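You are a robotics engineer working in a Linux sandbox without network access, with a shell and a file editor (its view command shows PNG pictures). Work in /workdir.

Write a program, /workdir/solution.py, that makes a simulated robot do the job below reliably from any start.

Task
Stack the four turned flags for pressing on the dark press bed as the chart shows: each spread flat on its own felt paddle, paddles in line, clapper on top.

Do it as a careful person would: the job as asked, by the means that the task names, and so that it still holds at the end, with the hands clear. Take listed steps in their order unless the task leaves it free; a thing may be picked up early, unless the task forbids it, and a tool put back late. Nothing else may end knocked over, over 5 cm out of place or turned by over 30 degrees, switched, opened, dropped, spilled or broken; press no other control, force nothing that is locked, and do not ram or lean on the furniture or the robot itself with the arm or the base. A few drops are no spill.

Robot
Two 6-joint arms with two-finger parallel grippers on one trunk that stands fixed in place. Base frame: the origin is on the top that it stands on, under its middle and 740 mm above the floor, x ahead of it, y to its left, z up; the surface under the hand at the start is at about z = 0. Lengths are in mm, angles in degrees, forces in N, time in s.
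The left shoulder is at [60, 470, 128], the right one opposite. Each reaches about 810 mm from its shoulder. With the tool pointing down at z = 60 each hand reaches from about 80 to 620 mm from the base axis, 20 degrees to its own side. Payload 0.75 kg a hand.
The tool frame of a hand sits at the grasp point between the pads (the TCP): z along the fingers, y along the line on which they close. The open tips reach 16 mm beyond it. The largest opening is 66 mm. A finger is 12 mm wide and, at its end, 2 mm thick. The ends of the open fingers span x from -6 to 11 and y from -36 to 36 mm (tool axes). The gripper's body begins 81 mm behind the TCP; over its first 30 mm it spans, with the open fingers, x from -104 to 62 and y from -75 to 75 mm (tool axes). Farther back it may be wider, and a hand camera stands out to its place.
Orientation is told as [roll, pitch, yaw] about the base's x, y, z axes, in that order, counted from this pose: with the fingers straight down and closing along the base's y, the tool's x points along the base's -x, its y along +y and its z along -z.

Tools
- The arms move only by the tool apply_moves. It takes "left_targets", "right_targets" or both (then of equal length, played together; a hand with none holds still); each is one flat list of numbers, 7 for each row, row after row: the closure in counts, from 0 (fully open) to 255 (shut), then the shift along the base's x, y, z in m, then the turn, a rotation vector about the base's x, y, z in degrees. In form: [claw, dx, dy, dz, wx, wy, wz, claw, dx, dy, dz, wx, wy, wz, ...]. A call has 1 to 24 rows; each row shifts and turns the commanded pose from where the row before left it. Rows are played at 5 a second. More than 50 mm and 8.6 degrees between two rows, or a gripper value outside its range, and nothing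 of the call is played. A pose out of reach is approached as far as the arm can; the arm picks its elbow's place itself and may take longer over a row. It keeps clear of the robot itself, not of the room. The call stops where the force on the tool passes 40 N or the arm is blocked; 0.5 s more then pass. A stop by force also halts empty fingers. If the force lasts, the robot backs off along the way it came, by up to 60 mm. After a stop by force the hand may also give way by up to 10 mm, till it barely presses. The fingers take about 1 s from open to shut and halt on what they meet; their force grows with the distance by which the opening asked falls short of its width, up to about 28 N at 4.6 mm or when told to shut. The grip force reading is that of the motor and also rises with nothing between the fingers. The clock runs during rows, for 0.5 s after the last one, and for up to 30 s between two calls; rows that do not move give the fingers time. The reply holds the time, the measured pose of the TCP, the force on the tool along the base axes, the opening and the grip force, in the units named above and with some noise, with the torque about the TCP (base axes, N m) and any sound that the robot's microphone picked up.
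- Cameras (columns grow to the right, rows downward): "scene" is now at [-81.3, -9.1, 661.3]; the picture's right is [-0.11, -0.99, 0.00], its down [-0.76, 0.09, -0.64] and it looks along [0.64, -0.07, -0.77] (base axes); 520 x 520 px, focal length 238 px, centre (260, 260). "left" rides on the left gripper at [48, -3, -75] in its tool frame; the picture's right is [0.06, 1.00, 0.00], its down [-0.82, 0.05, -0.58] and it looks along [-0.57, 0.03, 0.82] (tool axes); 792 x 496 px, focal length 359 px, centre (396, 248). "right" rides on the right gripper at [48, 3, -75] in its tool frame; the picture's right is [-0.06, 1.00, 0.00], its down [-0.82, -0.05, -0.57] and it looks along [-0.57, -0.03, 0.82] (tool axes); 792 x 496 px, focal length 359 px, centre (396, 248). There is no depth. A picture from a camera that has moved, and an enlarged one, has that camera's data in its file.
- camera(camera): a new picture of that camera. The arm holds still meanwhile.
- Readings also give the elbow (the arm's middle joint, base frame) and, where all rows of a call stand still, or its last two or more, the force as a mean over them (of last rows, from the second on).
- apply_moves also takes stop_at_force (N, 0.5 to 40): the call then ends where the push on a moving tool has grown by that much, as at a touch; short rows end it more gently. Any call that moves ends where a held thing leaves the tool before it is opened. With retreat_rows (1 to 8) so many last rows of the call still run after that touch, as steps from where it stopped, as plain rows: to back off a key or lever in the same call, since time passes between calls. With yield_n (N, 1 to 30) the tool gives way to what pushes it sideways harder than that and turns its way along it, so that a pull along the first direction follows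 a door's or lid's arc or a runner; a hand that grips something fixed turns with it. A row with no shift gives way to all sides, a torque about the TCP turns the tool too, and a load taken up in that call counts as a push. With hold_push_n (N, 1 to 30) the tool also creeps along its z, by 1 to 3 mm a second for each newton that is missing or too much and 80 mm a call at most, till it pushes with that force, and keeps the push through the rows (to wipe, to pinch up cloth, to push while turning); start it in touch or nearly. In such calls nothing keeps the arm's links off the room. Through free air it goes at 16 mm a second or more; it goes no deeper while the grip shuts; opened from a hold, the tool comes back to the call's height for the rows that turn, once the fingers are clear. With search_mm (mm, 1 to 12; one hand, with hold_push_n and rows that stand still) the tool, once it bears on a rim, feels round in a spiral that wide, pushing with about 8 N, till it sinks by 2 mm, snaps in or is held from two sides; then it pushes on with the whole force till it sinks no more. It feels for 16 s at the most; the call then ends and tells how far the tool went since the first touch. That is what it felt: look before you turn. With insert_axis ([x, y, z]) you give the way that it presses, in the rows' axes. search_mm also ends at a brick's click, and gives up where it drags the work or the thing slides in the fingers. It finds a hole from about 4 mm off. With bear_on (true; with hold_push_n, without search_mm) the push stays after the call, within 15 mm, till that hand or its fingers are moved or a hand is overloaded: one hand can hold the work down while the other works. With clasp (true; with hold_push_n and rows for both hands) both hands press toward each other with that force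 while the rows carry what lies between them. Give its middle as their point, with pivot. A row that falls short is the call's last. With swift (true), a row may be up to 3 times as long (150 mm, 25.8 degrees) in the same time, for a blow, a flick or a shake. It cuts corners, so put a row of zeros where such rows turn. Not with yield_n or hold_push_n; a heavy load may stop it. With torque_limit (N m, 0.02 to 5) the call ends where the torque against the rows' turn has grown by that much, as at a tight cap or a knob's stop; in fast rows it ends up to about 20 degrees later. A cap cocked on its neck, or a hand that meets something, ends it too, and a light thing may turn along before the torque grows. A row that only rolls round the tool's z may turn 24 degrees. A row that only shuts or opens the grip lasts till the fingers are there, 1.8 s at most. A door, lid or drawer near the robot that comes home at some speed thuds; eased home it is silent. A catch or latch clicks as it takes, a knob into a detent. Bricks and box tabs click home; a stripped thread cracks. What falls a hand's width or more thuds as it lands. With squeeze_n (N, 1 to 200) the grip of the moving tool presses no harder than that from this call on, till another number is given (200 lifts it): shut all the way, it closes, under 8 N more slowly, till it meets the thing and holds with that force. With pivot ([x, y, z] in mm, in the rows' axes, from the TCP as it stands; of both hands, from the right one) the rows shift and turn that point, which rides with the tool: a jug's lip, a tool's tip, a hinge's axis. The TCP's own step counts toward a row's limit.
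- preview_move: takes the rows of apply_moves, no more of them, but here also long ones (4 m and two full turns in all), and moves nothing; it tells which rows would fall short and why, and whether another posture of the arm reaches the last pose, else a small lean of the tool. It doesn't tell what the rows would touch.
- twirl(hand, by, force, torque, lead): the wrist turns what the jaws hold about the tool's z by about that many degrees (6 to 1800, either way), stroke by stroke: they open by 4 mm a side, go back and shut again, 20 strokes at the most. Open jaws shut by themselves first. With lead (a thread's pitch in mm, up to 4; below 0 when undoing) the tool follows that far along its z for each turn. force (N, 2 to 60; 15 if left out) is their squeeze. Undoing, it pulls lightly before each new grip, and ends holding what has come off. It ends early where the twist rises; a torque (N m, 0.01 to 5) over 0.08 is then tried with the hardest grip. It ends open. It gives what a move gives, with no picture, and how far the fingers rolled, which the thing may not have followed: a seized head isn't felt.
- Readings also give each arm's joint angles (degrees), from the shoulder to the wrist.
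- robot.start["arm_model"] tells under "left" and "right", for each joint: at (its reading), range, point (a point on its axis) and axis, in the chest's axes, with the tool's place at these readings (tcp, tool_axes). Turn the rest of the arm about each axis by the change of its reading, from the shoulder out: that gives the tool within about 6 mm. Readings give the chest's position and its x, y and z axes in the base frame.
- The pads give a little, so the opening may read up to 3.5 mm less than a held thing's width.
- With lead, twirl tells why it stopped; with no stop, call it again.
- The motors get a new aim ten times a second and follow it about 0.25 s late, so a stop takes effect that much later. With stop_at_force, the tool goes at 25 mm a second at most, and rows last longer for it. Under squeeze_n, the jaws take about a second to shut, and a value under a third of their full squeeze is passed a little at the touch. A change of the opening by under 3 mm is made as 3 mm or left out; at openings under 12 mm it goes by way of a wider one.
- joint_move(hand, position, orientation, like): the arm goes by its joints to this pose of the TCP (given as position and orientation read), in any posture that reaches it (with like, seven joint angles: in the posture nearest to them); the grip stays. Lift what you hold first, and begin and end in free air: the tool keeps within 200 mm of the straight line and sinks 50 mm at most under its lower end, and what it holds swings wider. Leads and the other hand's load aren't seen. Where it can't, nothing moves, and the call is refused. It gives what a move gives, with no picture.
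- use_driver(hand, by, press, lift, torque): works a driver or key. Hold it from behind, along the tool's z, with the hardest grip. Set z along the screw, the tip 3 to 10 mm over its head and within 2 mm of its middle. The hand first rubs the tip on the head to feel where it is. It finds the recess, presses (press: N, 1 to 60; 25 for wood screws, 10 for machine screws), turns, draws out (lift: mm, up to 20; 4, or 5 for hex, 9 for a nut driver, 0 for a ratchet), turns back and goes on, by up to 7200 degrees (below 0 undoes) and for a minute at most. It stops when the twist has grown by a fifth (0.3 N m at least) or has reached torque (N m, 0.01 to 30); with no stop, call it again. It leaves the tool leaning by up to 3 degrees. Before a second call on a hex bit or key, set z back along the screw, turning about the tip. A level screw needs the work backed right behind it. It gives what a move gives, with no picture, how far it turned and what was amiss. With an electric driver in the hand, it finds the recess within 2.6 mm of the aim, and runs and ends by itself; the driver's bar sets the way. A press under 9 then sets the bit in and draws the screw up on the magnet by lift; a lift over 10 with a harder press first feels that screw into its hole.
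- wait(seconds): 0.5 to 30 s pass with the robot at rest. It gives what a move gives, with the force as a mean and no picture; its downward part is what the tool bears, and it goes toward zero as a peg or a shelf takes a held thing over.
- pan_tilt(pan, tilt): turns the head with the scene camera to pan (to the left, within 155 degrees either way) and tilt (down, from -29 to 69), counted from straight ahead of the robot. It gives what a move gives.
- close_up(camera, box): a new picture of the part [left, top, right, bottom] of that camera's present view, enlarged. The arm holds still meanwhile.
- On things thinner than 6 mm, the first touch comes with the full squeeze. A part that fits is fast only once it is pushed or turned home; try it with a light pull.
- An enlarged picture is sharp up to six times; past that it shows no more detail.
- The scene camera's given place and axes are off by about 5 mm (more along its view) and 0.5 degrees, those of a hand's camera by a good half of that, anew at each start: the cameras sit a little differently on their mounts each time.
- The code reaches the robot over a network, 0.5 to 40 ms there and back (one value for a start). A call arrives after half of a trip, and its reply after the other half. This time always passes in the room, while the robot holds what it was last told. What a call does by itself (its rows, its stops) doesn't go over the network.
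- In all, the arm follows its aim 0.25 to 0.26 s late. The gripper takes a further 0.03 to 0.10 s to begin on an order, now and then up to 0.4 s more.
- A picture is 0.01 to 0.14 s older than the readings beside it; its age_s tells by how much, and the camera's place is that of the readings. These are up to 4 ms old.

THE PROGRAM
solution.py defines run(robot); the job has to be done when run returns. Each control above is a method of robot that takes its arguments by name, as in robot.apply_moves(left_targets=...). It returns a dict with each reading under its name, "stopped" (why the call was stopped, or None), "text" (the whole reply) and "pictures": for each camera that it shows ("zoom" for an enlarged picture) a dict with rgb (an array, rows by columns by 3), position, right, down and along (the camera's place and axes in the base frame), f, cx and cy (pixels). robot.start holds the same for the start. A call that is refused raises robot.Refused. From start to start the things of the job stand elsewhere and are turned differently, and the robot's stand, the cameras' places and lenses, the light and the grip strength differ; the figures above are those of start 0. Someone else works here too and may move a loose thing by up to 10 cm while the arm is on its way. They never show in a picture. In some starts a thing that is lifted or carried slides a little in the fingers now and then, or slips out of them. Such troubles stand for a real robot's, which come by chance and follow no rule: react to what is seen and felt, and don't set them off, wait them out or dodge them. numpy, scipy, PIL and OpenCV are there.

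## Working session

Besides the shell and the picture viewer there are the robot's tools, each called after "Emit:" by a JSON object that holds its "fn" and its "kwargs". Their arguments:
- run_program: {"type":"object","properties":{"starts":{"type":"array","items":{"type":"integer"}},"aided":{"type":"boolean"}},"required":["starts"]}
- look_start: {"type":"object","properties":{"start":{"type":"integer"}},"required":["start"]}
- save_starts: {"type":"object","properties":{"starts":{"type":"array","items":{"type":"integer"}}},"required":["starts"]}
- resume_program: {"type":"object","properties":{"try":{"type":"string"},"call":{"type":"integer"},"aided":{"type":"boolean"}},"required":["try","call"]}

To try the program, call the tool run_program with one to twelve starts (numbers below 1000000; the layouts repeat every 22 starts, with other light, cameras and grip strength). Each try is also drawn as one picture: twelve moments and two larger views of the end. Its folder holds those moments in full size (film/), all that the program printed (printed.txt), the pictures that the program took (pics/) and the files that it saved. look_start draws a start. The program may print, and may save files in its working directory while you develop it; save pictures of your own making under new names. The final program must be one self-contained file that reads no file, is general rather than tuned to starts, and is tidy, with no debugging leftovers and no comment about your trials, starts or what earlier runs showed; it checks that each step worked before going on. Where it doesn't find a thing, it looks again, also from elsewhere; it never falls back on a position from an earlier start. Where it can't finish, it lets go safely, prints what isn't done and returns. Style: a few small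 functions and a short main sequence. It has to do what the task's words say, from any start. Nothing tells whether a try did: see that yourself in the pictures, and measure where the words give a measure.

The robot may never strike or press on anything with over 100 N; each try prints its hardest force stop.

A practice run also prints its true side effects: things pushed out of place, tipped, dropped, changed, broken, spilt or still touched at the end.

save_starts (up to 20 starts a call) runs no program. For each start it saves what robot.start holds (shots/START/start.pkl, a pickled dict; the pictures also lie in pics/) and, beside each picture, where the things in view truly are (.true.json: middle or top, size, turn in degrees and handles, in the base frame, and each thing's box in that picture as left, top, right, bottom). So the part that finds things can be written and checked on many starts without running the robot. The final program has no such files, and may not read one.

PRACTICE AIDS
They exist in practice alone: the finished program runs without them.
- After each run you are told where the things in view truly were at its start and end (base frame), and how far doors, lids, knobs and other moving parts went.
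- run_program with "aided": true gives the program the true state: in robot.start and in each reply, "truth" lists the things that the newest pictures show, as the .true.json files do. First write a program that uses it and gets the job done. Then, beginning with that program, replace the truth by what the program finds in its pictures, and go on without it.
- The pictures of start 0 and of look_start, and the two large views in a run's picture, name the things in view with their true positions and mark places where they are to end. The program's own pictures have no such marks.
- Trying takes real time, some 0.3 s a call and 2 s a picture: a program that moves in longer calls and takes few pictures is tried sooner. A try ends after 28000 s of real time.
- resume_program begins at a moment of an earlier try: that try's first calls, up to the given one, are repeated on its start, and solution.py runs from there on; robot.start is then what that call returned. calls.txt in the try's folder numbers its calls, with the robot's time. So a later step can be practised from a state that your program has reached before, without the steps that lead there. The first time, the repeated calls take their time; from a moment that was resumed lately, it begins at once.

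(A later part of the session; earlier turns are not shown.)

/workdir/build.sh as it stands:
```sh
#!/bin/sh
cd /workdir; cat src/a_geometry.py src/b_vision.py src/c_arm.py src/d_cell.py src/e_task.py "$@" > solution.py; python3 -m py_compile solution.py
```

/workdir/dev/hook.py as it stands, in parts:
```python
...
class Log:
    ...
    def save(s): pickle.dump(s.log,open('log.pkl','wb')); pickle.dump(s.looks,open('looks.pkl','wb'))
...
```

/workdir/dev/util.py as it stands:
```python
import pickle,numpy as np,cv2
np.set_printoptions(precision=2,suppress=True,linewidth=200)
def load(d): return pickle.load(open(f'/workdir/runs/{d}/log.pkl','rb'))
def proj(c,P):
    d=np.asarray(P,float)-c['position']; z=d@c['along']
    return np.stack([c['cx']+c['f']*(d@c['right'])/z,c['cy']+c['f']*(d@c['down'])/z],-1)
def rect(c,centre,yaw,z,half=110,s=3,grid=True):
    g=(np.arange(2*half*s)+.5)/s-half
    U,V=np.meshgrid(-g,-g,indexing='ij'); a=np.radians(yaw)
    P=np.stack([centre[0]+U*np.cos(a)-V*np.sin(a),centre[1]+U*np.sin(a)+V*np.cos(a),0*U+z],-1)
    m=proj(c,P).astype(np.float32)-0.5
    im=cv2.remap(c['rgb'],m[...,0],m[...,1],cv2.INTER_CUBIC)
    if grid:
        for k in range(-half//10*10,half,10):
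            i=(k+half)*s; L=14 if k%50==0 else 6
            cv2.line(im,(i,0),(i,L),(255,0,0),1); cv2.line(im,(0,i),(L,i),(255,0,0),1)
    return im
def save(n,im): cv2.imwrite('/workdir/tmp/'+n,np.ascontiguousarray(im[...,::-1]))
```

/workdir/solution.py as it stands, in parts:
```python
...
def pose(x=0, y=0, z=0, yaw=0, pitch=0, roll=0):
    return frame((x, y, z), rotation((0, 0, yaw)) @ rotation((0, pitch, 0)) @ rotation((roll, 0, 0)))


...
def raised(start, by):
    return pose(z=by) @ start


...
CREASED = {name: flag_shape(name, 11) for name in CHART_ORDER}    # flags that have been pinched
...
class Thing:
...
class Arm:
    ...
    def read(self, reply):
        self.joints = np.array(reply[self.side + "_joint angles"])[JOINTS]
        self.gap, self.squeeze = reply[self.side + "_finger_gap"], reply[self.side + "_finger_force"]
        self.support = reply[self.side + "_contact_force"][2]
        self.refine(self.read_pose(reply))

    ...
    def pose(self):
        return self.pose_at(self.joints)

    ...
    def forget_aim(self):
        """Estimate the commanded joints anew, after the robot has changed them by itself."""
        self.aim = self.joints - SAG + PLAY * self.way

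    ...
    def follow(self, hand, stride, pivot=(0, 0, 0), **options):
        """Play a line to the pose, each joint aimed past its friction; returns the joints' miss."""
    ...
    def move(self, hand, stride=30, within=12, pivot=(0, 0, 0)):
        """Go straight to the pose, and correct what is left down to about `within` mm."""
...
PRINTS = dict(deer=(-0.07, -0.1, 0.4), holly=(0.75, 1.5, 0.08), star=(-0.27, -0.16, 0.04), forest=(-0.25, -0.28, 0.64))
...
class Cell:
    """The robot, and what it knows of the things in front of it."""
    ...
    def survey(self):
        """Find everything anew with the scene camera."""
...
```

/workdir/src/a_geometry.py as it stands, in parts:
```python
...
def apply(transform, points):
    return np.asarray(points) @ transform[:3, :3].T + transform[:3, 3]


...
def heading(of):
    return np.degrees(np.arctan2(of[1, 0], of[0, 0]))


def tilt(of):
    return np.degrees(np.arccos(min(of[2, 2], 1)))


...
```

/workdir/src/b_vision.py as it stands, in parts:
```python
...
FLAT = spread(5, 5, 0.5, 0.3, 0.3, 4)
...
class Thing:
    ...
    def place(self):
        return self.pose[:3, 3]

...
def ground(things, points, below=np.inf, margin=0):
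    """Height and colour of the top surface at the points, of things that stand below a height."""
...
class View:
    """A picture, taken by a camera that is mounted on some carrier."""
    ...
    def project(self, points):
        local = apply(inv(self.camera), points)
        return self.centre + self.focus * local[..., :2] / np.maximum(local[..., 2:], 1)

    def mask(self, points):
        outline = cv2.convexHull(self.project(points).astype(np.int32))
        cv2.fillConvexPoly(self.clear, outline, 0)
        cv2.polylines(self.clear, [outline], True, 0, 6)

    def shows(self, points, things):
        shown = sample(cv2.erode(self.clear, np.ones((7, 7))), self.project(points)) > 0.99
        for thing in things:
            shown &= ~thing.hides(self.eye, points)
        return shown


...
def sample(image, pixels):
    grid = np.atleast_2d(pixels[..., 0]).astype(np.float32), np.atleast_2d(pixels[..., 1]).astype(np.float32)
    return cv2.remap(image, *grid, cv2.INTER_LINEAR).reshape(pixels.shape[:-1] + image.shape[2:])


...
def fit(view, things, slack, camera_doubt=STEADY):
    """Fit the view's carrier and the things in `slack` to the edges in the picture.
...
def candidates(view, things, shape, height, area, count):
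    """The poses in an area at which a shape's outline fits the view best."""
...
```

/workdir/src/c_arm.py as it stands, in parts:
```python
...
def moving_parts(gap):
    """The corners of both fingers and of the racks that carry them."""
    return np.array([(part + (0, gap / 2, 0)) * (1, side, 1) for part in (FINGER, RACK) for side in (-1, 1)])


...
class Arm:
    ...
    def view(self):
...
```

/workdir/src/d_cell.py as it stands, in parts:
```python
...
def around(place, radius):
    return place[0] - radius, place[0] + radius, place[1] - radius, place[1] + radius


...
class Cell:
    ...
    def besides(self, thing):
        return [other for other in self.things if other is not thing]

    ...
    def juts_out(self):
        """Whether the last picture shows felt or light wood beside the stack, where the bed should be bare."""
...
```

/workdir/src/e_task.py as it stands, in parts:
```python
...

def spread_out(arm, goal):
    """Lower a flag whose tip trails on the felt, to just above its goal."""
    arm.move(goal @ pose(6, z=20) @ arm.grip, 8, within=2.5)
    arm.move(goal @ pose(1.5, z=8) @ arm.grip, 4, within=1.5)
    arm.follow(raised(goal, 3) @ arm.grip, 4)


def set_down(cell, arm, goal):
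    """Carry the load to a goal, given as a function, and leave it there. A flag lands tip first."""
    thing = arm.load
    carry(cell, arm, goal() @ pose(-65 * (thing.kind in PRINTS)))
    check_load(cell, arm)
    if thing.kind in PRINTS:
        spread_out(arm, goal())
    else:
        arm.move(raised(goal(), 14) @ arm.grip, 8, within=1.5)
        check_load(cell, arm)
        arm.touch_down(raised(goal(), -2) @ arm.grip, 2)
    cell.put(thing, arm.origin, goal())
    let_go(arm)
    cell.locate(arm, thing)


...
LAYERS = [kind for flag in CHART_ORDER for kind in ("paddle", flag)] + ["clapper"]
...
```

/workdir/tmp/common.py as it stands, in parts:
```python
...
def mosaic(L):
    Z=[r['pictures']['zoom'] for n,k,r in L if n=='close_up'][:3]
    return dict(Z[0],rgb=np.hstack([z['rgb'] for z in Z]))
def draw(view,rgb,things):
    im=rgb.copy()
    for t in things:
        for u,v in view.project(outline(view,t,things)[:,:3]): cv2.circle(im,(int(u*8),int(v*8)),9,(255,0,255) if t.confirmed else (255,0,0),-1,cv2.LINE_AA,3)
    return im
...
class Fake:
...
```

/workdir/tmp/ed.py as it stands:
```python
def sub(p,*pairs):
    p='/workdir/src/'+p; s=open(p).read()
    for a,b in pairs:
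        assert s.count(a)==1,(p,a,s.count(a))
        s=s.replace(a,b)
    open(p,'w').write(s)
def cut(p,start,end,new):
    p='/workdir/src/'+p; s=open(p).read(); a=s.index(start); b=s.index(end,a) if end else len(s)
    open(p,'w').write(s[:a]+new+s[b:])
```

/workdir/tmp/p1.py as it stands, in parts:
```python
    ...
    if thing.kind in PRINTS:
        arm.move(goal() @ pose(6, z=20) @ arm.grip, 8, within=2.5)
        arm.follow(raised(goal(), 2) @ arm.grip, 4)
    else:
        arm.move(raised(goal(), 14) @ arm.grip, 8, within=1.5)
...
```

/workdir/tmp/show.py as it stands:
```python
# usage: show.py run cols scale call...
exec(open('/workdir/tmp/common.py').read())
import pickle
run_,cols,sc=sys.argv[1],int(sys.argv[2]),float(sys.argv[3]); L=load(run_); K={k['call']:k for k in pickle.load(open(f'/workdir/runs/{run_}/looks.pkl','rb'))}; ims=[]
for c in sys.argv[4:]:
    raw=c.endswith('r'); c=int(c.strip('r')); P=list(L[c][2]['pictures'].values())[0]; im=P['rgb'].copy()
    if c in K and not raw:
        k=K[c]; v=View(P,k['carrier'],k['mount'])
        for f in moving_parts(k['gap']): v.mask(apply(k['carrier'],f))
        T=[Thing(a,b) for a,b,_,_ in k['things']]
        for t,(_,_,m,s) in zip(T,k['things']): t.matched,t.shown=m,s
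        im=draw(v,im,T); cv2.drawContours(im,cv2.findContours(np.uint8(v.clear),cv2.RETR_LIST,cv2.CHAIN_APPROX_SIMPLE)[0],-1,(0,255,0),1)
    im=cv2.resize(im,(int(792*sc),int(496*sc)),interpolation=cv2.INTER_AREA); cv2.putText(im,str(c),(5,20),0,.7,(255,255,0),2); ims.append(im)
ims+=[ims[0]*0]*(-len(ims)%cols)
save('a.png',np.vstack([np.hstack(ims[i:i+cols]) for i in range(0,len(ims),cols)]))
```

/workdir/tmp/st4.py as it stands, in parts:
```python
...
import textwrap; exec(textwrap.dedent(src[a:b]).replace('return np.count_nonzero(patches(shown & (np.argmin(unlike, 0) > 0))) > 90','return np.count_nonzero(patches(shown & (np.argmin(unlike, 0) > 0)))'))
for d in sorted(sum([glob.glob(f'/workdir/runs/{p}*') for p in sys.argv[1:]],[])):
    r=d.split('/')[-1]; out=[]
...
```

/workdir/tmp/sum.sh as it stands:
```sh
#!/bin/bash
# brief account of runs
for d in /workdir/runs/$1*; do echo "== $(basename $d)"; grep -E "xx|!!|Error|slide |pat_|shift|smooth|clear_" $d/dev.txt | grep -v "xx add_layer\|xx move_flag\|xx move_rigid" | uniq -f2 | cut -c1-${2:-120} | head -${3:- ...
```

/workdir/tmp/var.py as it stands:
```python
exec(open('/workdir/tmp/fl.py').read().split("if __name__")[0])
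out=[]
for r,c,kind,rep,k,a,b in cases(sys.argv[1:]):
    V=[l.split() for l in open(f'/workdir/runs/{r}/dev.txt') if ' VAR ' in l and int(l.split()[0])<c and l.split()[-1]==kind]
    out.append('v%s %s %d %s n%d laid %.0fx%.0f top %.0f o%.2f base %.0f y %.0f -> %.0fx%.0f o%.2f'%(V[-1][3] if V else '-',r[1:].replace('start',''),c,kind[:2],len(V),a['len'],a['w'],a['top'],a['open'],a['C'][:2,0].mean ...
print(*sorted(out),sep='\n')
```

Emit:
{"fn": "run_program", "kwargs": {"starts": [3,6,19,17], "aided": true}}

```text
start 3: the program ran to its end; ended at 447 s after 366 calls; force stops 0; side effects: none; picture: runs/041_start3/film.png
truly, at the start (base frame, mm): felt paddle middle [286.0, -41.0, 19.0], turned -91.0 degrees; felt paddle middle [287.0, 89.0, 19.0], turned -91.0 degrees; felt paddle middle [228.0, 219.0, 19.0], turned 83.0 degrees; felt paddle middle [247.0, 400.0, 19.0], turned 5.0 degrees; turned deer flag middle [394.0, -505.0, 1.0], its own corners [[420.0, -543.0, 1.0], [420.0, -467.0, 1.0], [320.0, -505.0, 1.0], [320.0, -505.0, 1.0]], 100% lying open; turned holly flag middle [267.0, -396.0, 1.0], its own corners [[291.0, -435.0, 1.0], [294.0, -360.0, 1.0], [194.0, -393.0, 0.0], [194.0, -393.0, 0.0]], 100% lying open; turned star flag middle [395.0, -394.0, 1.0], its own corners [[422.0, -432.0, 1.0], [421.0, -356.0, 1.0], [322.0, -394.0, 0.0], [322.0, -394.0, 0.0]], 100% lying open; turned forest flag middle [259.0, -521.0, 1.0], its own corners [[272.0, -564.0, 1.0], [296.0, -493.0, 1.0], [189.0, -499.0, 0.0], [189.0, -499.0, 0.0]], 100% lying open; wooden clapper middle [451.0, 117.0, 40.0], turned 83.0 degrees; dark press bed middle [315.0, -247.0, 24.0], turned 14.0 degrees; blue project board middle [347.0, 53.0, 6.0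], turned -91.0 degrees; pressing chart middle [625.0, 50.0, 133.0], turned -90.0 degrees
truly, at the end (base frame, mm): felt paddle middle [308.0, -251.0, 43.0], turned -76.0 degrees; felt paddle middle [308.0, -251.0, 56.0], turned -76.0 degrees; felt paddle middle [307.0, -250.0, 69.0], turned -76.0 degrees; felt paddle middle [307.0, -249.0, 82.0], turned -76.0 degrees; wooden clapper middle [322.0, -245.0, 117.0], turned -75.0 degrees; dark press bed middle [315.0, -247.0, 24.0], turned 14.0 degrees
The stack is complete.

start 6: the program ran to its end; ended at 425 s after 337 calls; force stops 0; side effects: none; picture: runs/041_start6/film.png
truly, at the start (base frame, mm): felt paddle middle [276.0, -53.0, 19.0], turned -90.0 degrees; felt paddle middle [277.0, 77.0, 19.0], turned -90.0 degrees; felt paddle middle [251.0, 212.0, 19.0], turned -99.0 degrees; felt paddle middle [283.0, 382.0, 19.0], turned -10.0 degrees; turned deer flag middle [394.0, -505.0, 1.0], its own corners [[420.0, -543.0, 1.0], [420.0, -467.0, 1.0], [320.0, -505.0, 1.0], [320.0, -505.0, 1.0]], 100% lying open; turned holly flag middle [267.0, -396.0, 1.0], its own corners [[291.0, -435.0, 1.0], [294.0, -360.0, 1.0], [194.0, -393.0, 0.0], [194.0, -393.0, 0.0]], 100% lying open; turned star flag middle [395.0, -394.0, 1.0], its own corners [[422.0, -432.0, 1.0], [421.0, -356.0, 1.0], [322.0, -394.0, 0.0], [322.0, -394.0, 0.0]], 100% lying open; turned forest flag middle [259.0, -521.0, 1.0], its own corners [[272.0, -564.0, 1.0], [296.0, -493.0, 1.0], [189.0, -499.0, 0.0], [189.0, -499.0, 0.0]], 100% lying open; wooden clapper middle [441.0, 12.0, 40.0], turned 0.0 degrees; dark press bed middle [321.0, -282.0, 24.0], turned 159.0 degrees; blue project board middle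 [337.0, 42.0, 6.0], turned -90.0 degrees; pressing chart middle [624.0, 35.0, 133.0], turned -91.0 degrees
truly, at the end (base frame, mm): felt paddle middle [325.0, -242.0, 43.0], turned -111.0 degrees; felt paddle middle [325.0, -241.0, 56.0], turned -110.0 degrees; felt paddle middle [325.0, -239.0, 69.0], turned -110.0 degrees; felt paddle middle [324.0, -238.0, 82.0], turned -110.0 degrees; wooden clapper middle [341.0, -245.0, 117.0], turned 70.0 degrees; dark press bed middle [333.0, -244.0, 24.0], turned 159.0 degrees
The stack is complete.

start 19: the program ran to its end; ended at 485 s after 384 calls; force stops 0; side effects: none; picture: runs/041_start19/film.png
truly, at the start (base frame, mm): felt paddle middle [279.0, 7.0, 19.0], turned -90.0 degrees; felt paddle middle [179.0, 137.0, 19.0], turned -94.0 degrees; felt paddle middle [279.0, 267.0, 19.0], turned -90.0 degrees; felt paddle middle [237.0, 490.0, 19.0], turned -159.0 degrees; turned deer flag middle [394.0, -455.0, 1.0], its own corners [[420.0, -493.0, 1.0], [420.0, -417.0, 1.0], [320.0, -455.0, 1.0], [320.0, -455.0, 1.0]], 100% lying open; turned holly flag middle [267.0, -346.0, 1.0], its own corners [[291.0, -385.0, 1.0], [294.0, -310.0, 1.0], [193.0, -343.0, 0.0], [193.0, -343.0, 0.0]], 100% lying open; turned star flag middle [395.0, -344.0, 1.0], its own corners [[422.0, -382.0, 1.0], [420.0, -306.0, 1.0], [322.0, -344.0, 0.0], [322.0, -344.0, 0.0]], 100% lying open; turned forest flag middle [259.0, -471.0, 1.0], its own corners [[272.0, -515.0, 1.0], [295.0, -443.0, 1.0], [189.0, -450.0, 0.0], [189.0, -450.0, 0.0]], 100% lying open; wooden clapper middle [444.0, 72.0, 40.0], turned 0.0 degrees; dark press bed middle [339.0, -229.0, 24.0], turned -150.0 degrees; blue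 project board middle [339.0, 102.0, 6.0], turned -90.0 degrees; pressing chart middle [619.0, 136.0, 133.0], turned -90.0 degrees
truly, at the end (base frame, mm): felt paddle middle [319.0, -202.0, 43.0], turned -60.0 degrees; felt paddle middle [317.0, -202.0, 56.0], turned -60.0 degrees; felt paddle middle [315.0, -203.0, 69.0], turned -60.0 degrees; felt paddle middle [314.0, -205.0, 82.0], turned -60.0 degrees; turned forest flag middle [350.0, -187.0, 88.0], its own corners [[382.0, -207.0, 88.0], [354.0, -142.0, 88.0], [289.0, -224.0, 88.0], [289.0, -224.0, 88.0]], 100% lying open; wooden clapper middle [328.0, -197.0, 117.0], turned -60.0 degrees; dark press bed middle [324.0, -198.0, 24.0], turned -150.0 degrees
The stack is complete.

start 17: the program ran to its end; ended at 406 s after 342 calls; force stops 0; side effects: none; picture: runs/041_start17/film.png
truly, at the start (base frame, mm): felt paddle middle [255.0, 9.0, 19.0], turned -94.0 degrees; felt paddle middle [264.0, 139.0, 19.0], turned -94.0 degrees; felt paddle middle [272.0, 268.0, 19.0], turned -94.0 degrees; felt paddle middle [282.0, 449.0, 19.0], turned 153.0 degrees; turned deer flag middle [394.0, -505.0, 1.0], its own corners [[420.0, -543.0, 1.0], [420.0, -467.0, 1.0], [320.0, -505.0, 1.0], [320.0, -505.0, 1.0]], 100% lying open; turned holly flag middle [267.0, -396.0, 1.0], its own corners [[291.0, -435.0, 1.0], [294.0, -360.0, 1.0], [194.0, -393.0, 0.0], [194.0, -393.0, 0.0]], 100% lying open; turned star flag middle [395.0, -394.0, 1.0], its own corners [[422.0, -432.0, 1.0], [421.0, -356.0, 1.0], [322.0, -394.0, 0.0], [322.0, -394.0, 0.0]], 100% lying open; turned forest flag middle [259.0, -521.0, 1.0], its own corners [[272.0, -564.0, 1.0], [296.0, -493.0, 1.0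], [189.0, -499.0, 0.0], [189.0, -499.0, 0.0]], 100% lying open; wooden clapper middle [424.0, 62.0, 40.0], turned -4.0 degrees; dark press bed middle [334.0, -222.0, 24.0], turned -166.0 degrees
truly, at the end (base frame, mm): felt paddle middle [326.0, -225.0, 43.0], turned -76.0 degrees; felt paddle middle [325.0, -225.0, 56.0], turned -77.0 degrees; felt paddle middle [324.0, -226.0, 69.0], turned -77.0 degrees; felt paddle middle [324.0, -226.0, 82.0], turned -76.0 degrees; wooden clapper middle [341.0, -220.0, 117.0], turned -77.0 degrees; dark press bed middle [334.0, -222.0, 24.0], turned -166.0 degrees
The stack is complete.
```

```bash
cd /workdir && tmp/sum.sh 041; python3 tmp/var.py 041
```

```text
== 041_start17
|deer 25_3 95 |holly 25_10 97 |star 30_10 93 |forest 25_6 87 
336 t401 DONE clapper 9
342 t405 END p[-1  0 13 -1] p[-2 -1 26 -1] p[-2  0 39  0] c[-2  1 53 -1] deer? holly? star? forest?
== 041_start19
20 t41 shift_bed 42 (325 -198 12|29 t0.0)
221 t287 slide left paddle (246 475 12|-69 t0.3) grip (30 0 27|0 t0.0) to (262 447 12|-69 t0.3)
|deer 25_3 90 |holly 25_10 97 |star 30_10 89 |forest 25_6 92 
378 t481 DONE clapper 9
384 t485 END p[-2  1 13  0] p[-4  1 26  0] p[-6  0 39  0] c[-8  0 53  0] deer? holly? star? forest[[40, -36, 13], [48, 35, 13], [-49, -4, 13]] 1.0
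== 041_start3
|deer 30_10 91 |holly 25_6 86 |star 25_3 91 |forest 25_10 |forest 25_10 |forest 25_10 96 
360 t443 DONE clapper 9
366 t447 END p[ 0  0 13  0] p[-1  1 26  0] p[ 0  2 39  0] c[-3  2 53  1] deer? holly? star? forest?
== 041_start6
21 t45 shift_bed 42 (336 -243 12|-22 t0.0)
70 t117 smooth deer
|deer 25_6 82 95 |holly 25_3 98 |star 25_10 |star 25_10 94 |forest 30_10 90 
330 t416 DONE clapper 9
337 t424 END p[ 0  1 13  1] p[-1  3 26  1] p[-2  4 39  1] c[  -2    3   53 -179] deer? holly? star? forest?
v25_10 41_17 127 ho n1 laid 97x63 top 26 o1.00 base 51 y -2 -> 99x74 o1.00
v25_10 41_19 142 ho n1 laid 97x61 top 27 o1.00 base 51 y -1 -> 99x73 o1.00
v25_10 41_3 296 fo n3 laid 87x71 top 30 o1.00 base 46 y -9 -> 98x74 o1.00
v25_10 41_6 229 st n2 laid 97x59 top 31 o1.00 base 49 y 3 -> 98x75 o1.00
v25_3 41_17 53 de n1 laid 94x71 top 30 o1.00 base 46 y -0 -> 97x74 o1.00
v25_3 41_19 65 de n1 laid 93x74 top 24 o1.00 base 42 y -2 -> 99x75 o1.00
v25_3 41_3 190 st n1 laid 94x72 top 20 o1.00 base 47 y 1 -> 97x74 o1.00
v25_3 41_6 132 ho n1 laid 94x69 top 30 o1.00 base 46 y -2 -> 98x73 o1.00
v25_6 41_17 281 fo n1 laid 88x70 top 30 o1.00 base 42 y 0 -> 99x76 o1.00
v25_6 41_19 324 fo n1 laid 92x67 top 26 o1.00 base 46 y -3 -> 93x71 o1.00
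v25_6 41_3 104 ho n1 laid 87x73 top 28 o1.00 base 51 y 1 -> 100x75 o1.00
v25_6 41_6 85 de n1 laid 97x74 top 20 o1.00 base 53 y 4 -> 99x74 o1.00
v30_10 41_17 201 st n1 laid 94x73 top 23 o1.00 base 45 y -0 -> 98x75 o1.00
v30_10 41_19 221 st n1 laid 88x73 top 24 o1.00 base 47 y -2 -> 94x75 o1.00
v30_10 41_3 55 de n1 laid 94x74 top 21 o1.00 base 48 y -1 -> 100x75 o1.00
v30_10 41_6 304 fo n1 laid 93x74 top 22 o1.00 base 51 y -1 -> 99x76 o1.00
```

```bash
cd /workdir && awk '$1>=262 && $1<=284' runs/041_start3/dev.txt | grep -v "step\|  move" | cut -c1-150 | head -20; echo; awk '$1>=195 && $1<=215' runs/041_start6/dev.txt | grep -v "step\|  move" | cut -c1-150 | head -14; cat runs/041*/printed.txt
```

```text
263 t325   look r [ 2.9 -2.2 -1.6  0.2 -0.1  0.2] 390/465 forest 57/61 (276 -262 170|14 t0.2) err[-5 4 6|-22] T 0.84
263 t325   grip change [0. 0. 0. 0. 0. 0.] gap 1.7
269 t333   look r [-0.9 -3.9 -0.9  0.2 -0.1  0.1] 581/621 forest 48/66 (345 -245 86|34 t0.0) err[5 6 -6|-3] T 1.0
269 t333   RES forest [[54, -30, 25], [30, 35, 14], [-40, -33, 13]] 1.0 48/66
269 t333   seated False [ 1.7 -5.9 -0.2 -0.1  0.  26.4]
269 t333   seated False [ 1.7 -5.9 -0.2 -0.1  0.  26.4]
269 t333 VAR 25_10 forest
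269 t333 move_flag right forest (342 -249 86|41 t0.1) grip (10 0 16|90 t0.0) to (339 -244 86|14 t0.0)
271 t336   look r [-0.1 -2.2  0.3  0.1 -0.   0. ] 593/623 forest 57/66 (342 -250 86|40 t0.0) err[2 1 -6|3] T 1.0
271 t336   RES forest [[54, -30, 25], [30, 35, 14], [-40, -33, 13]] 1.0 57/66
273 t337   look r [-0.6 -2.8  0.   0.   0.   0. ] 434/465 forest 41/61 (336 -247 86|49 t0.0) err[-4 4 -6|11] T 1.0
273 t337   RES forest [[54, -30, 25], [30, 35, 14], [-40, -33, 13]] 1.0 41/61
273 t337   seated False [-2.1 -1.9 -0.7  0.  -0.1 32.5]
273 t337   seated False [-2.1 -1.9 -0.7  0.  -0.1 32.5]
273 t337 VAR 25_10 forest
273 t337 move_flag right forest (337 -247 85|47 t0.1) grip (10 0 16|90 t0.0) to (339 -245 86|14 t0.0)
275 t339   look r [-0.1 -2.9  0.1  0.1 -0.   0. ] 561/590 forest 52/66 (338 -248 85|46 t0.0) err[-2 3 -6|8] T 1.0
275 t339   RES forest [[54, -30, 25], [30, 35, 14], [-40, -33, 13]] 1.0 52/66
277 t342   look r [-0.3 -3.1 -0.3 -0.  -0.   0.1] 432/467 forest 42/61 (336 -248 85|47 t0.0) err[-4 3 -6|10] T 1.0
277 t342   RES forest [[54, -30, 25], [30, 35, 14], [-40, -33, 13]] 1.0 42/61

196 t257     press (401 -393 18|91 t0.4) gap 25.0 F [1.0, -0.8, 10.2]
197 t260     press (401 -393 18|91 t0.4) gap 1.6 F [-0.9, 0.4, 6.9]
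197 t260   hold gap 1.6
199 t263   look r [-0.  -0.6 -0.  -0.3 -0.1  0. ] 215/263 star 58/61 (388 -396 156|0 t0.5) err[2 -1 7|-6] T 0.97
199 t263   grip change [0. 0. 0. 0. 0. 0.] gap 1.6
201 t266   look r [-1.4 -3.3 -1.2 -0.  -0.1 -0.1] 328/371 star 58/61 (296 -226 157|-21 t0.3) err[4 23 19|-42] T 0.63
201 t266   grip change [0. 0. 0. 0. 0. 0.] gap 1.4
207 t274   look r [-1.4 -0.9  0.  -0.1 -0.1 -0. ] 512/553 star 15/66 (358 -248 73|-20 t0.0) err[7 13 -5|-34] T 1.0
207 t274   RES star [[59, -26, 22], [21, 36, 14], [-38, -47, 15]] 1.0 15/66
207 t274   seated False [ 6.  -6.8  0.3 -0.   0.  32.3]
207 t274   seated False [ 6.  -6.8  0.3 -0.   0.  32.3]
207 t274 VAR 25_10 star
207 t274 move_flag right star (361 -257 73|12 t0.0) grip (10 0 16|90 t0.0) to (357 -248 73|-20 t0.0)
209 t277   look r [ 0.  -2.3  0.4  0.2 -0.2  0.1] 574/611 star 53/66 (360 -257 73|12 t0.0) err[9 4 -5|-2] T 1.0
The stack is complete.
The stack is complete.
The stack is complete.
The stack is complete.
```

```bash
cd /workdir && python3 tmp/show.py 041_start6 3 0.5 199r 201r 207r && cp tmp/a.png tmp/b.png && python3 tmp/show.py 041_start3 3 0.5 261r 263r 269r && python3 -c "
import cv2,numpy as np
cv2.imwrite('tmp/a.png',np.vstack([cv2.imread('tmp/b.png'),cv2.imread('tmp/a.png')]))"; awk '$1>=186 && $1<=196' runs/041_start6/dev.txt | grep -v "  move" | cut -c1-150
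```

```text
187 t249   look r [ 2.3 -1.9  2.5  0.2 -0.1 -0. ] 347/434 star 64/68 (391 -393 0|0 t0.0) err[2 1 0|0] T 1.0
189 t250   look r [-1.4 -2.1  0.4  0.  -0.2  0.2] 229/258 star 58/61 (390 -393 0|0 t0.0) err[2 1 0|0] T 1.0
192 t254       step (400 -393 22|90 t0.0) [-0.1  0.6  0.9] Fz 3.8
193 t254       step (400 -393 20|90 t0.0) [-0.3  0.4  0.6] Fz 3.8
194 t255       step (400 -393 18|90 t0.0) [-1.3  0.3 -0.3] Fz 4.2
195 t256       step (400 -393 16|90 t0.0) [-1.5  0.2 -2.1] Fz 8.6
196 t257     press (401 -393 18|91 t0.4) gap 25.0 F [1.0, -0.8, 10.2]
```

View /workdir/tmp/a.png

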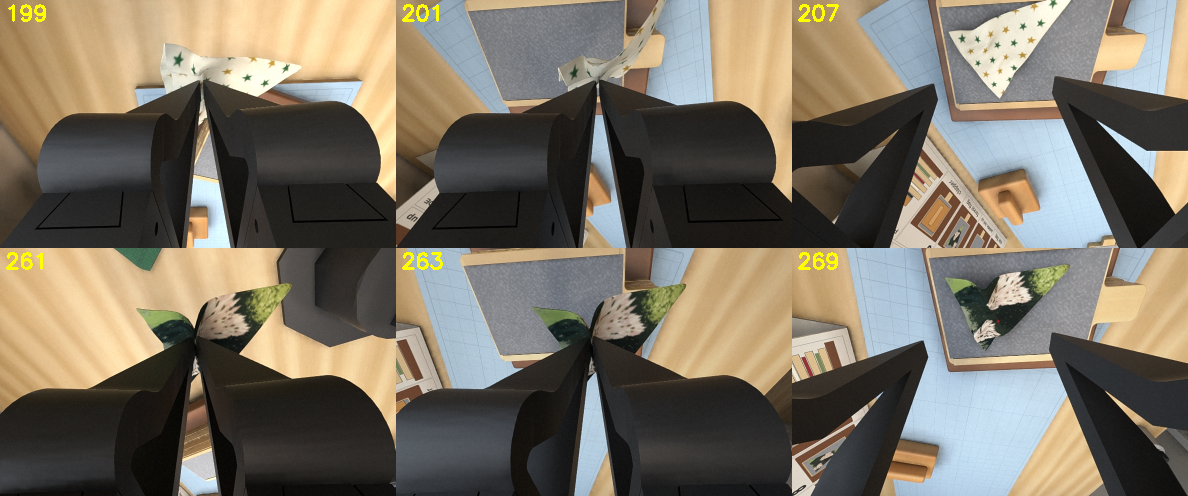

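```bash
cd /workdir && python3 - <<'E'
exec(open('tmp/ed.py').read())
cut('e_task.py','def spread_out','def set_down','')
sub('e_task.py',("        spread_out(arm, goal())\n","""        arm.move(goal() @ pose(6, z=20) @ arm.grip, 8, within=2.5)
        arm.follow(raised(goal(), 9) @ arm.grip, 4)
"""))
E
cat > tmp/mkres.py <<'E'
# state of the cell at a call of an earlier try, for resume_program
exec(open('/workdir/tmp/common.py').read())
import pickle
r,call=sys.argv[1],int(sys.argv[2]); L=load(r); K=pickle.load(open(f'/workdir/runs/{r}/looks.pkl','rb')); c=Cell(Fake(L)); c.survey()
k=[k for k in K if k['call']<=call][-1]; n=0
for l in open(f'/workdir/runs/{r}/dev.txt'):
    w=l.split()
    if len(w)>4 and w[2] in('DONE','survey') and int(w[0])<=call: n=int(w[4])
S={k_:v for k_,v in L[0][2].items()}
pickle.dump(dict(start=S,things=k['things'],n=n,cam=c.scene_camera,tiles=c.tiles),open('/workdir/tmp/res.pkl','wb'))
print(r,call,n,[t[0] for t in k['things']])
open('/workdir/dev/e18.py','w').write('import base64,zlib\nSTATE=%r\n'%__import__('base64').b64encode(__import__('zlib').compress(open('/workdir/tmp/res.pkl','rb').read()))+'''
S=pickle.loads(zlib.decompress(base64.b64decode(STATE))); _init=Cell.__init__
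def init(c,robot):
    robot.start=S['start']; _init(c,robot); r=robot.wait(seconds=0.5)
    for a in (c.left,c.right): a.read(r); a.forget_aim(); a.opening=66 if a.gap>60 else a.gap
    T=[Thing(a,b,CREASED[a] if a in PRINTS and b[2,3]>30 else None) for a,b,_,_ in S['things']]
    c.board,c.bed,c.stack,c.loose=T[0],T[1],T[2:2+S['n']],T[2+S['n']:]
    if S['n'] and T[1+S['n']].kind!=LAYERS[S['n']-1]: print('ORDER?')
    c.pinched={t.kind for t in c.stack if t.kind in PRINTS}; c.scene_camera,c.tiles,c.bed_pushed=S['cam'],S['tiles'],42
Cell.__init__=init
''')
E
grep -n "DONE\|^2[0-9][0-9] .*move_" runs/035_start19/dev.txt | cut -c1-100 | sed -n 4,14p; sed -n '254,258p' runs/035_start19/calls.txt | cut -c1-100; python3 tmp/mkres.py 035_start19 256; ./build.sh dev/hook.py dev/e18.py; ls -la solution.py
```

```text
169:172 t227 DONE holly 4
195:202 t259 move_rigid right paddle (281 -0 12|-0 t0.0) grip (-82 0 19|0 t0.0) to (335 -203 62|33 t
223:230 t290 DONE paddle 5
224:230 t290 move_flag right star (388 -344 0|0 t0.0) grip (10 0 16|90 t0.0) to (344 -193 73|31 t0.0
251:253 t318 DONE star 6
264:267 t336 move_rigid left paddle (257 458 12|-69 t0.0) grip (-80 -0 19|180 t24.0) to (282 -0 12|0
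319:330 t417 DONE paddle 7
348:354 t446 DONE forest 8
399:407 t510 DONE clapper 9
254 324.2 s apply_moves
255 324.2 s camera
256 325.4 s apply_moves
257 325.4 s camera
258 326.8 s apply_moves
035_start19 256 6 ['board', 'bed', 'paddle', 'deer', 'paddle', 'holly', 'paddle', 'star', 'paddle', 'clapper', 'forest']
-rw-r--r-- 1 agent agent 3021136 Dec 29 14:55 solution.py
```

Emit:
{"fn": "resume_program", "kwargs": {"try": "035_start19", "call": 253, "aided": true}}

```text
start 19: the program ran to its end; ended at 673 s after 288 calls; force stops 0; side effects: none; picture: runs/042_start19/film.png
truly, at the start (base frame, mm): felt paddle middle [279.0, 7.0, 19.0], turned -90.0 degrees; felt paddle middle [179.0, 137.0, 19.0], turned -94.0 degrees; felt paddle middle [279.0, 267.0, 19.0], turned -90.0 degrees; felt paddle middle [237.0, 490.0, 19.0], turned -159.0 degrees; turned deer flag middle [394.0, -455.0, 1.0], its own corners [[420.0, -493.0, 1.0], [420.0, -417.0, 1.0], [320.0, -455.0, 1.0], [320.0, -455.0, 1.0]], 100% lying open; turned holly flag middle [267.0, -346.0, 1.0], its own corners [[291.0, -385.0, 1.0], [294.0, -310.0, 1.0], [193.0, -343.0, 0.0], [193.0, -343.0, 0.0]], 100% lying open; turned star flag middle [395.0, -344.0, 1.0], its own corners [[422.0, -382.0, 1.0], [420.0, -306.0, 1.0], [322.0, -344.0, 0.0], [322.0, -344.0, 0.0]], 100% lying open; turned forest flag middle [259.0, -471.0, 1.0], its own corners [[272.0, -515.0, 1.0], [295.0, -443.0, 1.0], [189.0, -450.0, 0.0], [189.0, -450.0, 0.0]], 100% lying open; wooden clapper middle [444.0, 72.0, 40.0], turned 0.0 degrees; dark press bed middle [339.0, -229.0, 24.0], turned -150.0 degrees; blue project board middle [339.0, 102.0, 6.0], turned -90.0 degrees; pressing chart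 middle [619.0, 136.0, 133.0], turned -90.0 degrees
truly, at the end (base frame, mm): felt paddle middle [317.0, -211.0, 43.0], turned -57.0 degrees; felt paddle middle [320.0, -212.0, 56.0], turned -56.0 degrees; felt paddle middle [319.0, -214.0, 69.0], turned -56.0 degrees; felt paddle middle [319.0, -215.0, 82.0], turned -56.0 degrees; turned forest flag middle [352.0, -200.0, 88.0], its own corners [[396.0, -210.0, 88.0], [346.0, -154.0, 88.0], [298.0, -249.0, 88.0], [298.0, -249.0, 88.0]], 100% lying open; wooden clapper middle [332.0, -206.0, 117.0], turned -56.0 degrees; dark press bed middle [327.0, -205.0, 24.0], turned -146.0 degrees
Looking again: the stack is lower than it was
The stack is complete.
```

```bash
cd /workdir && grep -v "step\|    move\|look \|grip change\|press\|hold gap" runs/042_start19/dev.txt | uniq | cut -c1-210 | head -50
```

```text
7 t327 survey stack 6 boa(339 103 -0|-0 t0.0) bed(326 -204 12|34 t0.0) pad(336 -201 36|33 t0.0) dee(348 -194 47|35 t0.0) pad(335 -203 49|33 t0.0) hol(347 -194 60|36 t0.0) pad(331 -200 62|31 t0.0) sta(348 -189 7
7 t327 clear_away paddle
7 t327 move_rigid right paddle (331 -200 62|31 t0.0) grip (-82 0 19|0 t0.0) to (282 0 12|0 t0.0)
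37 t363 survey stack 2 boa(339 103 -0|-0 t0.0) bed(327 -204 12|34 t0.0) pad(336 -201 36|33 t0.0) dee(348 -194 47|35 t0.0) hol(324 -186 60|39 t0.0) pad(289 -192 49|61 t0.0) pad(248 475 12|-69 t0.4) pad(284 1 12|
37 t363   seated False [-34.3  33.1   0.    0.    0.   27.9]
37 t363 move_rigid right paddle (289 -192 49|61 t0.0) grip (-82 0 19|0 t0.0) to (336 -201 49|33 t0.0)
60 t395   seated True [-0.8 -0.7  0.   0.   0.   0.5]
60 t395 DONE paddle 3
60 t395   seated False [  7.6 -29.3   0.   -0.    0.  -22.4]
60 t395 move_flag right holly (369 -215 60|11 t0.0) grip (10 0 16|90 t0.0) to (346 -195 60|34 t0.0)
62 t398   RES holly [[33, -73, 13], [64, -4, 13], [-42, 0, 13]] 1.0 54/66
64 t400   RES holly [[33, -73, 13], [64, -4, 13], [-42, 0, 13]] 1.0 52/59
81 t421   RES holly [[44, -35, 15], [47, 38, 13], [-48, -4, 13]] 1.0 62/66
81 t421   seated True [1.1 1.8 0.  0.  0.  5.6]
81 t421   length holly 96
81 t421 DONE holly 4
81 t421 move_rigid right paddle (284 1 12|1 t0.0) grip (-82 0 19|0 t0.0) to (337 -203 62|34 t0.0)
107 t449   seated True [-2.  -0.6  0.   0.   0.  -0.2]
107 t449 DONE paddle 5
107 t449   seated False [  3.5 -27.1 -25.7   0.   -0.   20.6]
107 t449   xx add_layer the stack is lower than it was
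112 t453 survey stack 5 boa(339 103 -0|-0 t0.0) bed(329 -205 12|34 t0.0) pad(336 -201 36|33 t0.0) dee(348 -194 47|35 t0.0) pad(337 -203 49|34 t0.0) hol(348 -193 60|40 t0.0) pad(335 -204 62|34 t0.0) pad(247 477 
112 t453   seated True [ 9.3 -2.7  0.3  0.   0.  -3. ]
112 t453 inspect star
114 t466   RES star [[44, -37, 18], [55, 34, 14], [-39, 2, 13]] 1.0 57/66
114 t466   seated True [ 8.8 -0.9  0.3  0.   0.  -2.1]
114 t466   length star 90
114 t466 DONE star 6
114 t466 slide left paddle (247 477 12|-69 t0.2) grip (30 0 27|0 t0.0) to (263 449 12|-69 t0.2)
128 t484 move_rigid left paddle (260 456 12|-69 t0.0) grip (-80 -0 19|180 t24.0) to (282 0 12|0 t0.0)
162 t536 move_rigid right paddle (284 -0 12|0 t0.0) grip (-82 0 19|0 t0.0) to (335 -204 75|34 t0.0)
187 t561   seated True [-0.7  0.2  0.   0.   0.   0.3]
187 t561 DONE paddle 7
187 t561 move_flag right forest (254 -470 -0|-18 t0.1) grip (10 0 16|90 t0.0) to (346 -197 86|34 t0.0)
207 t588   RES forest [[44, -38, 14], [36, 34, 14], [-42, -13, 13]] 0.96 61/66
207 t588   seated True [ 1.2 -3.3  0.   0.   0.   7. ]
207 t588   length forest 81
207 t588 smooth forest
209 t590   RES forest [[44, -38, 14], [36, 34, 14], [-42, -13, 13]] 0.96 62/66
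211 t591   RES forest [[44, -38, 14], [36, 34, 14], [-42, -13, 13]] 0.96 56/61
222 t602   RES forest [[47, -39, 13], [37, 35, 14], [-54, -16, 13]] 1.0 60/66
222 t602   seated True [-4.1 -6.7  0.   0.   0.   9.2]
222 t602   length forest 95
222 t602 DONE forest 8
222 t602 move_rigid left clapper (447 73 12|90 t0.0) grip (0 0 52|0 t0.0) to (240 0 12|0 t0.0)
258 t644 move_rigid right clapper (239 -1 12|-0 t0.0) grip (0 0 52|0 t0.0) to (334 -205 88|34 t0.0)
282 t669   seated True [-1.6 -1.2  0.   0.   0.   0.3]
282 t669 DONE clapper 9
287 t673 survey stack 9 boa(339 103 -0|-0 t0.0) bed(327 -205 12|34 t0.0) pad(336 -201 36|33 t0.0) dee(348 -194 47|35 t0.0) pad(337 -203 49|34 t0.0) hol(348 -193 60|40 t0.0) pad(335 -204 62|34 t0.0) sta(354 -193
288 t673 END p[ 2 -2 13  1] p[ 0 -3 26  1] p[-1 -4 39  1] c[-3 -4 53  1] deer? holly? star? forest[[49, -39, 13], [38, 35, 13], [-54, -16, 13]] 1.0
```

```bash
cd /workdir && grep survey runs/042_start19/dev.txt | sed -n 2p | cut -c100-; cat > tmp/rs.py <<'E'
# replay a survey of a run: rs.py run call(last close-up) [nstack]
exec(open('/workdir/tmp/common.py').read())
import pickle
r,call=sys.argv[1],int(sys.argv[2]); L=load(r); K=pickle.load(open(f'/workdir/runs/{r}/looks.pkl','rb'))
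if 'arm_model' in L[0][2]: F=Fake(L); c=Cell(F); c.survey()
else:
    S=pickle.load(open('/workdir/tmp/res.pkl','rb')); F=Fake(L); F.start=S['start']; c=Cell(F); c.scene_camera,c.tiles=S['cam'],S['tiles']
k=[k for k in K if k['call']<=call][-1]; T=[Thing(a,b,CREASED[a] if a in PRINTS and b[2,3]>20 else None) for a,b,_,_ in k['things']]; n=int(sys.argv[3])
c.board,c.bed,c.stack=T[0],T[1],T[2:2+n]; c.pinched={t.kind for t in T if t.kind in PRINTS and t.place[2]>20}
F.z=[L[i][2] for i in (call-2,call-1,call)]; rgb=mosaic([L[i] for i in (call-2,call-1,call)])['rgb']
_f=find
def find(view,things,kind,height,*a,**k):
    R=_f(view,things,kind,height,*a,**k)
    if R: print(' find',kind,round(height),[(t.place.round().astype(int).tolist(),round(heading(t.pose)),round(tilt(t.pose)),int(t.matched),int(t.shown)) for t in R])
    return R
c.survey(); print(len(c.stack),[t.kind[:3] for t in c.loose],c.juts_out())
save('a.png',cv2.resize(draw(c.last_view,rgb,c.things),None,fx=.85,fy=.85,interpolation=cv2.INTER_AREA))
E
python3 tmp/rs.py 042_start19 37 4
```

```text
e(348 -194 47|35 t0.0) hol(324 -186 60|39 t0.0) pad(289 -192 49|61 t0.0) pad(248 475 12|-69 t0.4) pad(284 1 12|1 t0.0) cla(448 72 12|90 t0.0) sta(364 -218 47|54 t0.0) for(255 -472 -0|-18 t0.1)Traceback (most recent call last):
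  File "/workdir/tmp/rs.py", line 5, in <module>
    if 'arm_model' in L[0][2]: F=Fake(L); c=Cell(F); c.survey()
                                            ~~~~^^^
  File "<string>", line 101, in __init__
  File "<string>", line 47, in __init__
KeyError: 'left'
```

View /workdir/tmp/a.png

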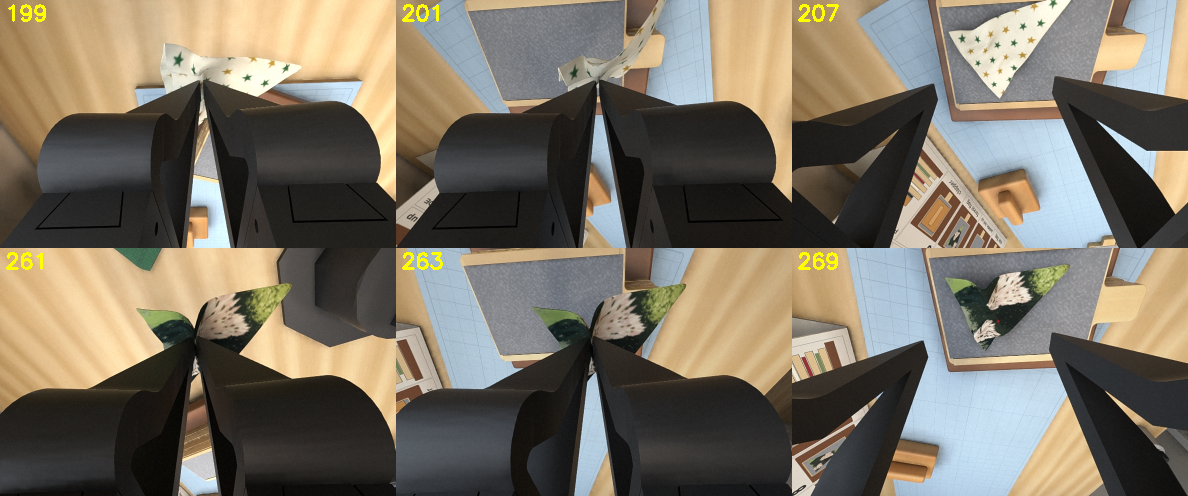

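```bash
cd /workdir && sed -i "s/if 'arm_model' in L\[0\]\[2\]:/if L[0][2]['time_s']<1:/" tmp/rs.py && python3 tmp/rs.py 042_start19 37 4
```

```text
 find holly 60 [([324, -186, 60], 39, 0, 52, 66)]
 find paddle 49 [([289, -192, 49], 61, 0, 126, 180)]
 find paddle 12 [([248, 475, 12], -69, 0, 175, 180), ([284, 1, 12], 1, 0, 167, 180)]
 find clapper 12 [([448, 72, 12], 90, 0, 83, 84)]
 find star 47 [([364, -218, 47], 54, 0, 36, 46)]
 find forest 0 [([255, -472, 0], -18, 0, 63, 68)]
2 ['hol', 'pad', 'pad', 'pad', 'cla', 'sta', 'for'] False
```

View /workdir/tmp/a.png

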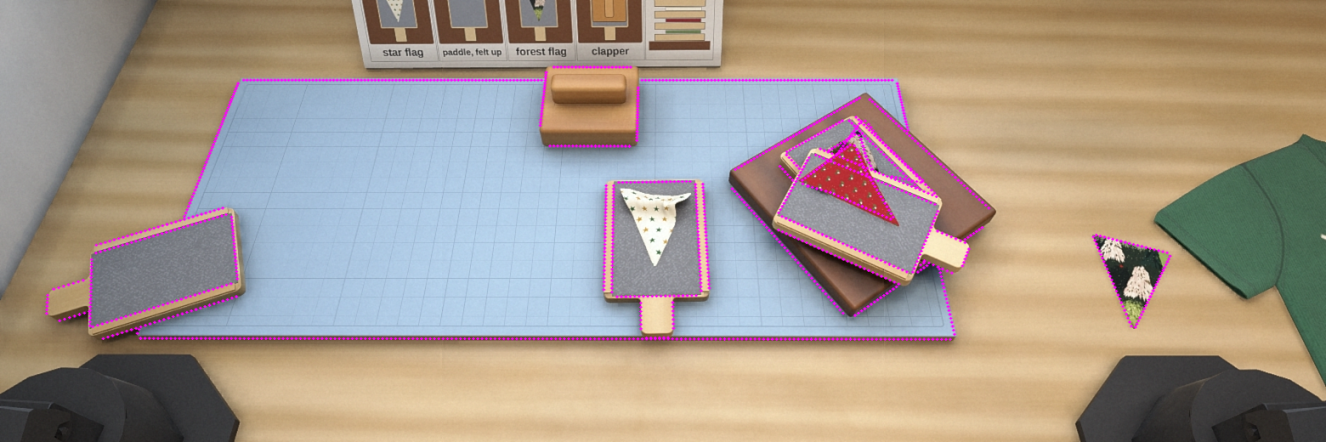

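```bash
cd /workdir && cat > tmp/pr.py <<'E'
exec(open('/workdir/tmp/common.py').read())
import pickle,collections
def feats(view,flag,things):
    inner = apply(flag.pose, np.vstack([flag.shape.rim * part for part in (0.3, 0.5, 0.6, 0.7, 0.8, 0.85)]))
    outer = apply(flag.pose, np.vstack([points + 4 * normal for points, normal in flag.shape.lines]))
    inner, outer = (points[view.shows(points + (0, 0, 1), things)] for points in (inner, outer))
    if min(len(inner), len(outer)) < 6: return None
    table = np.median(sample(view.colours, view.project(outer)) - ground(things, outer, flag.place[2] - 7)[1], 0)
    colours = sample(view.colours, view.project(inner)) - table
    return (*np.median(colours, 0)[:2], np.ptp(np.percentile(colours[:, 2], (20, 90))),np.median(colours[:,2]))
D=collections.defaultdict(list)
for d in sorted(sum([glob.glob(f'/workdir/runs/{p}*') for p in ('034','035','037','038','041')],[])):
    r=d.split('/')[-1]; L=load(r); K=pickle.load(open(d+'/looks.pkl','rb'))
    for k in K:
        if k['target'] is None or k['gap']<60: continue
        T=[Thing(a,b,CREASED[a] if a in PRINTS and b[2,3]>30 else None) for a,b,_,_ in k['things']]; f=T[k['target']]
        if f.kind not in PRINTS: continue
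        v=View(list(L[k['call']][2]['pictures'].values())[0],k['carrier'],k['mount'])
        for q in moving_parts(k['gap']): v.mask(apply(k['carrier'],q))
        x=feats(v,f,T)
        if x: D[f.kind,'felt' if f.place[2]>30 else 'table'].append(x)
np.set_printoptions(precision=2)
for k in sorted(D): A=np.array(D[k]); print(k,len(A),A.min(0),np.median(A,0),A.max(0))
sys.argv=['','042_start19','37','4']; exec(open('/workdir/tmp/rs.py').read().split('\n',2)[2].replace('print','(lambda *a:0)')); np.set_printoptions(precision=2)
for f in c.loose:
    if f.kind in PRINTS: print(f.kind,np.array(feats(c.last_view,f,c.besides(f))))
p3=[t for t in c.loose if t.kind=='paddle'][2]; T=[t for t in c.things if t.kind!='star']
for start in candidates(c.last_view,T,CREASED['star'],23,around(p3.place,130),3):
    f=Thing('star',start,CREASED['star']); f.pose=fit(c.last_view,T+[f],{f:FLAT})[2][f]; print(f.place,f.matched,f.shown,np.array(feats(c.last_view,f,T)))
E
python3 tmp/pr.py
```

```text
('deer', 'felt') 27 [-0.18 -0.21  0.29 -0.24] [-0.16 -0.14  0.39 -0.18] [-0.13 -0.13  0.46 -0.14]
('deer', 'table') 48 [-0.12 -0.12  0.4  -0.21] [-0.11 -0.11  0.43 -0.18] [-0.1  -0.1   0.46 -0.16]
('forest', 'felt') 27 [-0.41 -0.38  0.64 -0.46] [-0.3  -0.35  0.67 -0.35] [-0.26 -0.3   0.71 -0.2 ]
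('forest', 'table') 44 [-0.36 -0.41  0.62 -0.53] [-0.3  -0.38  0.66 -0.48] [-0.27 -0.31  0.69 -0.39]
('holly', 'felt') 30 [-0.42 -0.23  0.05 -0.43] [ 0.72  1.56  0.08 -0.36] [ 0.74  1.59  0.27 -0.12]
('holly', 'table') 54 [ 0.72  1.57  0.05 -0.4 ] [ 0.74  1.59  0.07 -0.38] [ 0.76  1.61  0.24 -0.34]
('star', 'felt') 27 [-0.42 -0.23  0.01  0.08] [-0.3  -0.19  0.06  0.14] [-0.27 -0.16  0.24  0.18]
('star', 'table') 51 [-0.28 -0.22  0.02  0.09] [-0.24 -0.16  0.04  0.13] [-0.22 -0.14  0.14  0.16]
holly [ 0.56  1.31  0.12 -0.34]
star [-0.19 -0.05  0.21 -0.11]
forest [-0.28 -0.3   0.62 -0.33]
[306.11   0.44  22.98] 55 66 [-0.33 -0.21  0.09  0.08]
[194.72  36.23  22.98] 22 66 [-0.55 -0.36  0.26  0.01]
[194.61 -56.43  22.98] 27 66 [-0.6  -0.41  0.13  0.07]
```

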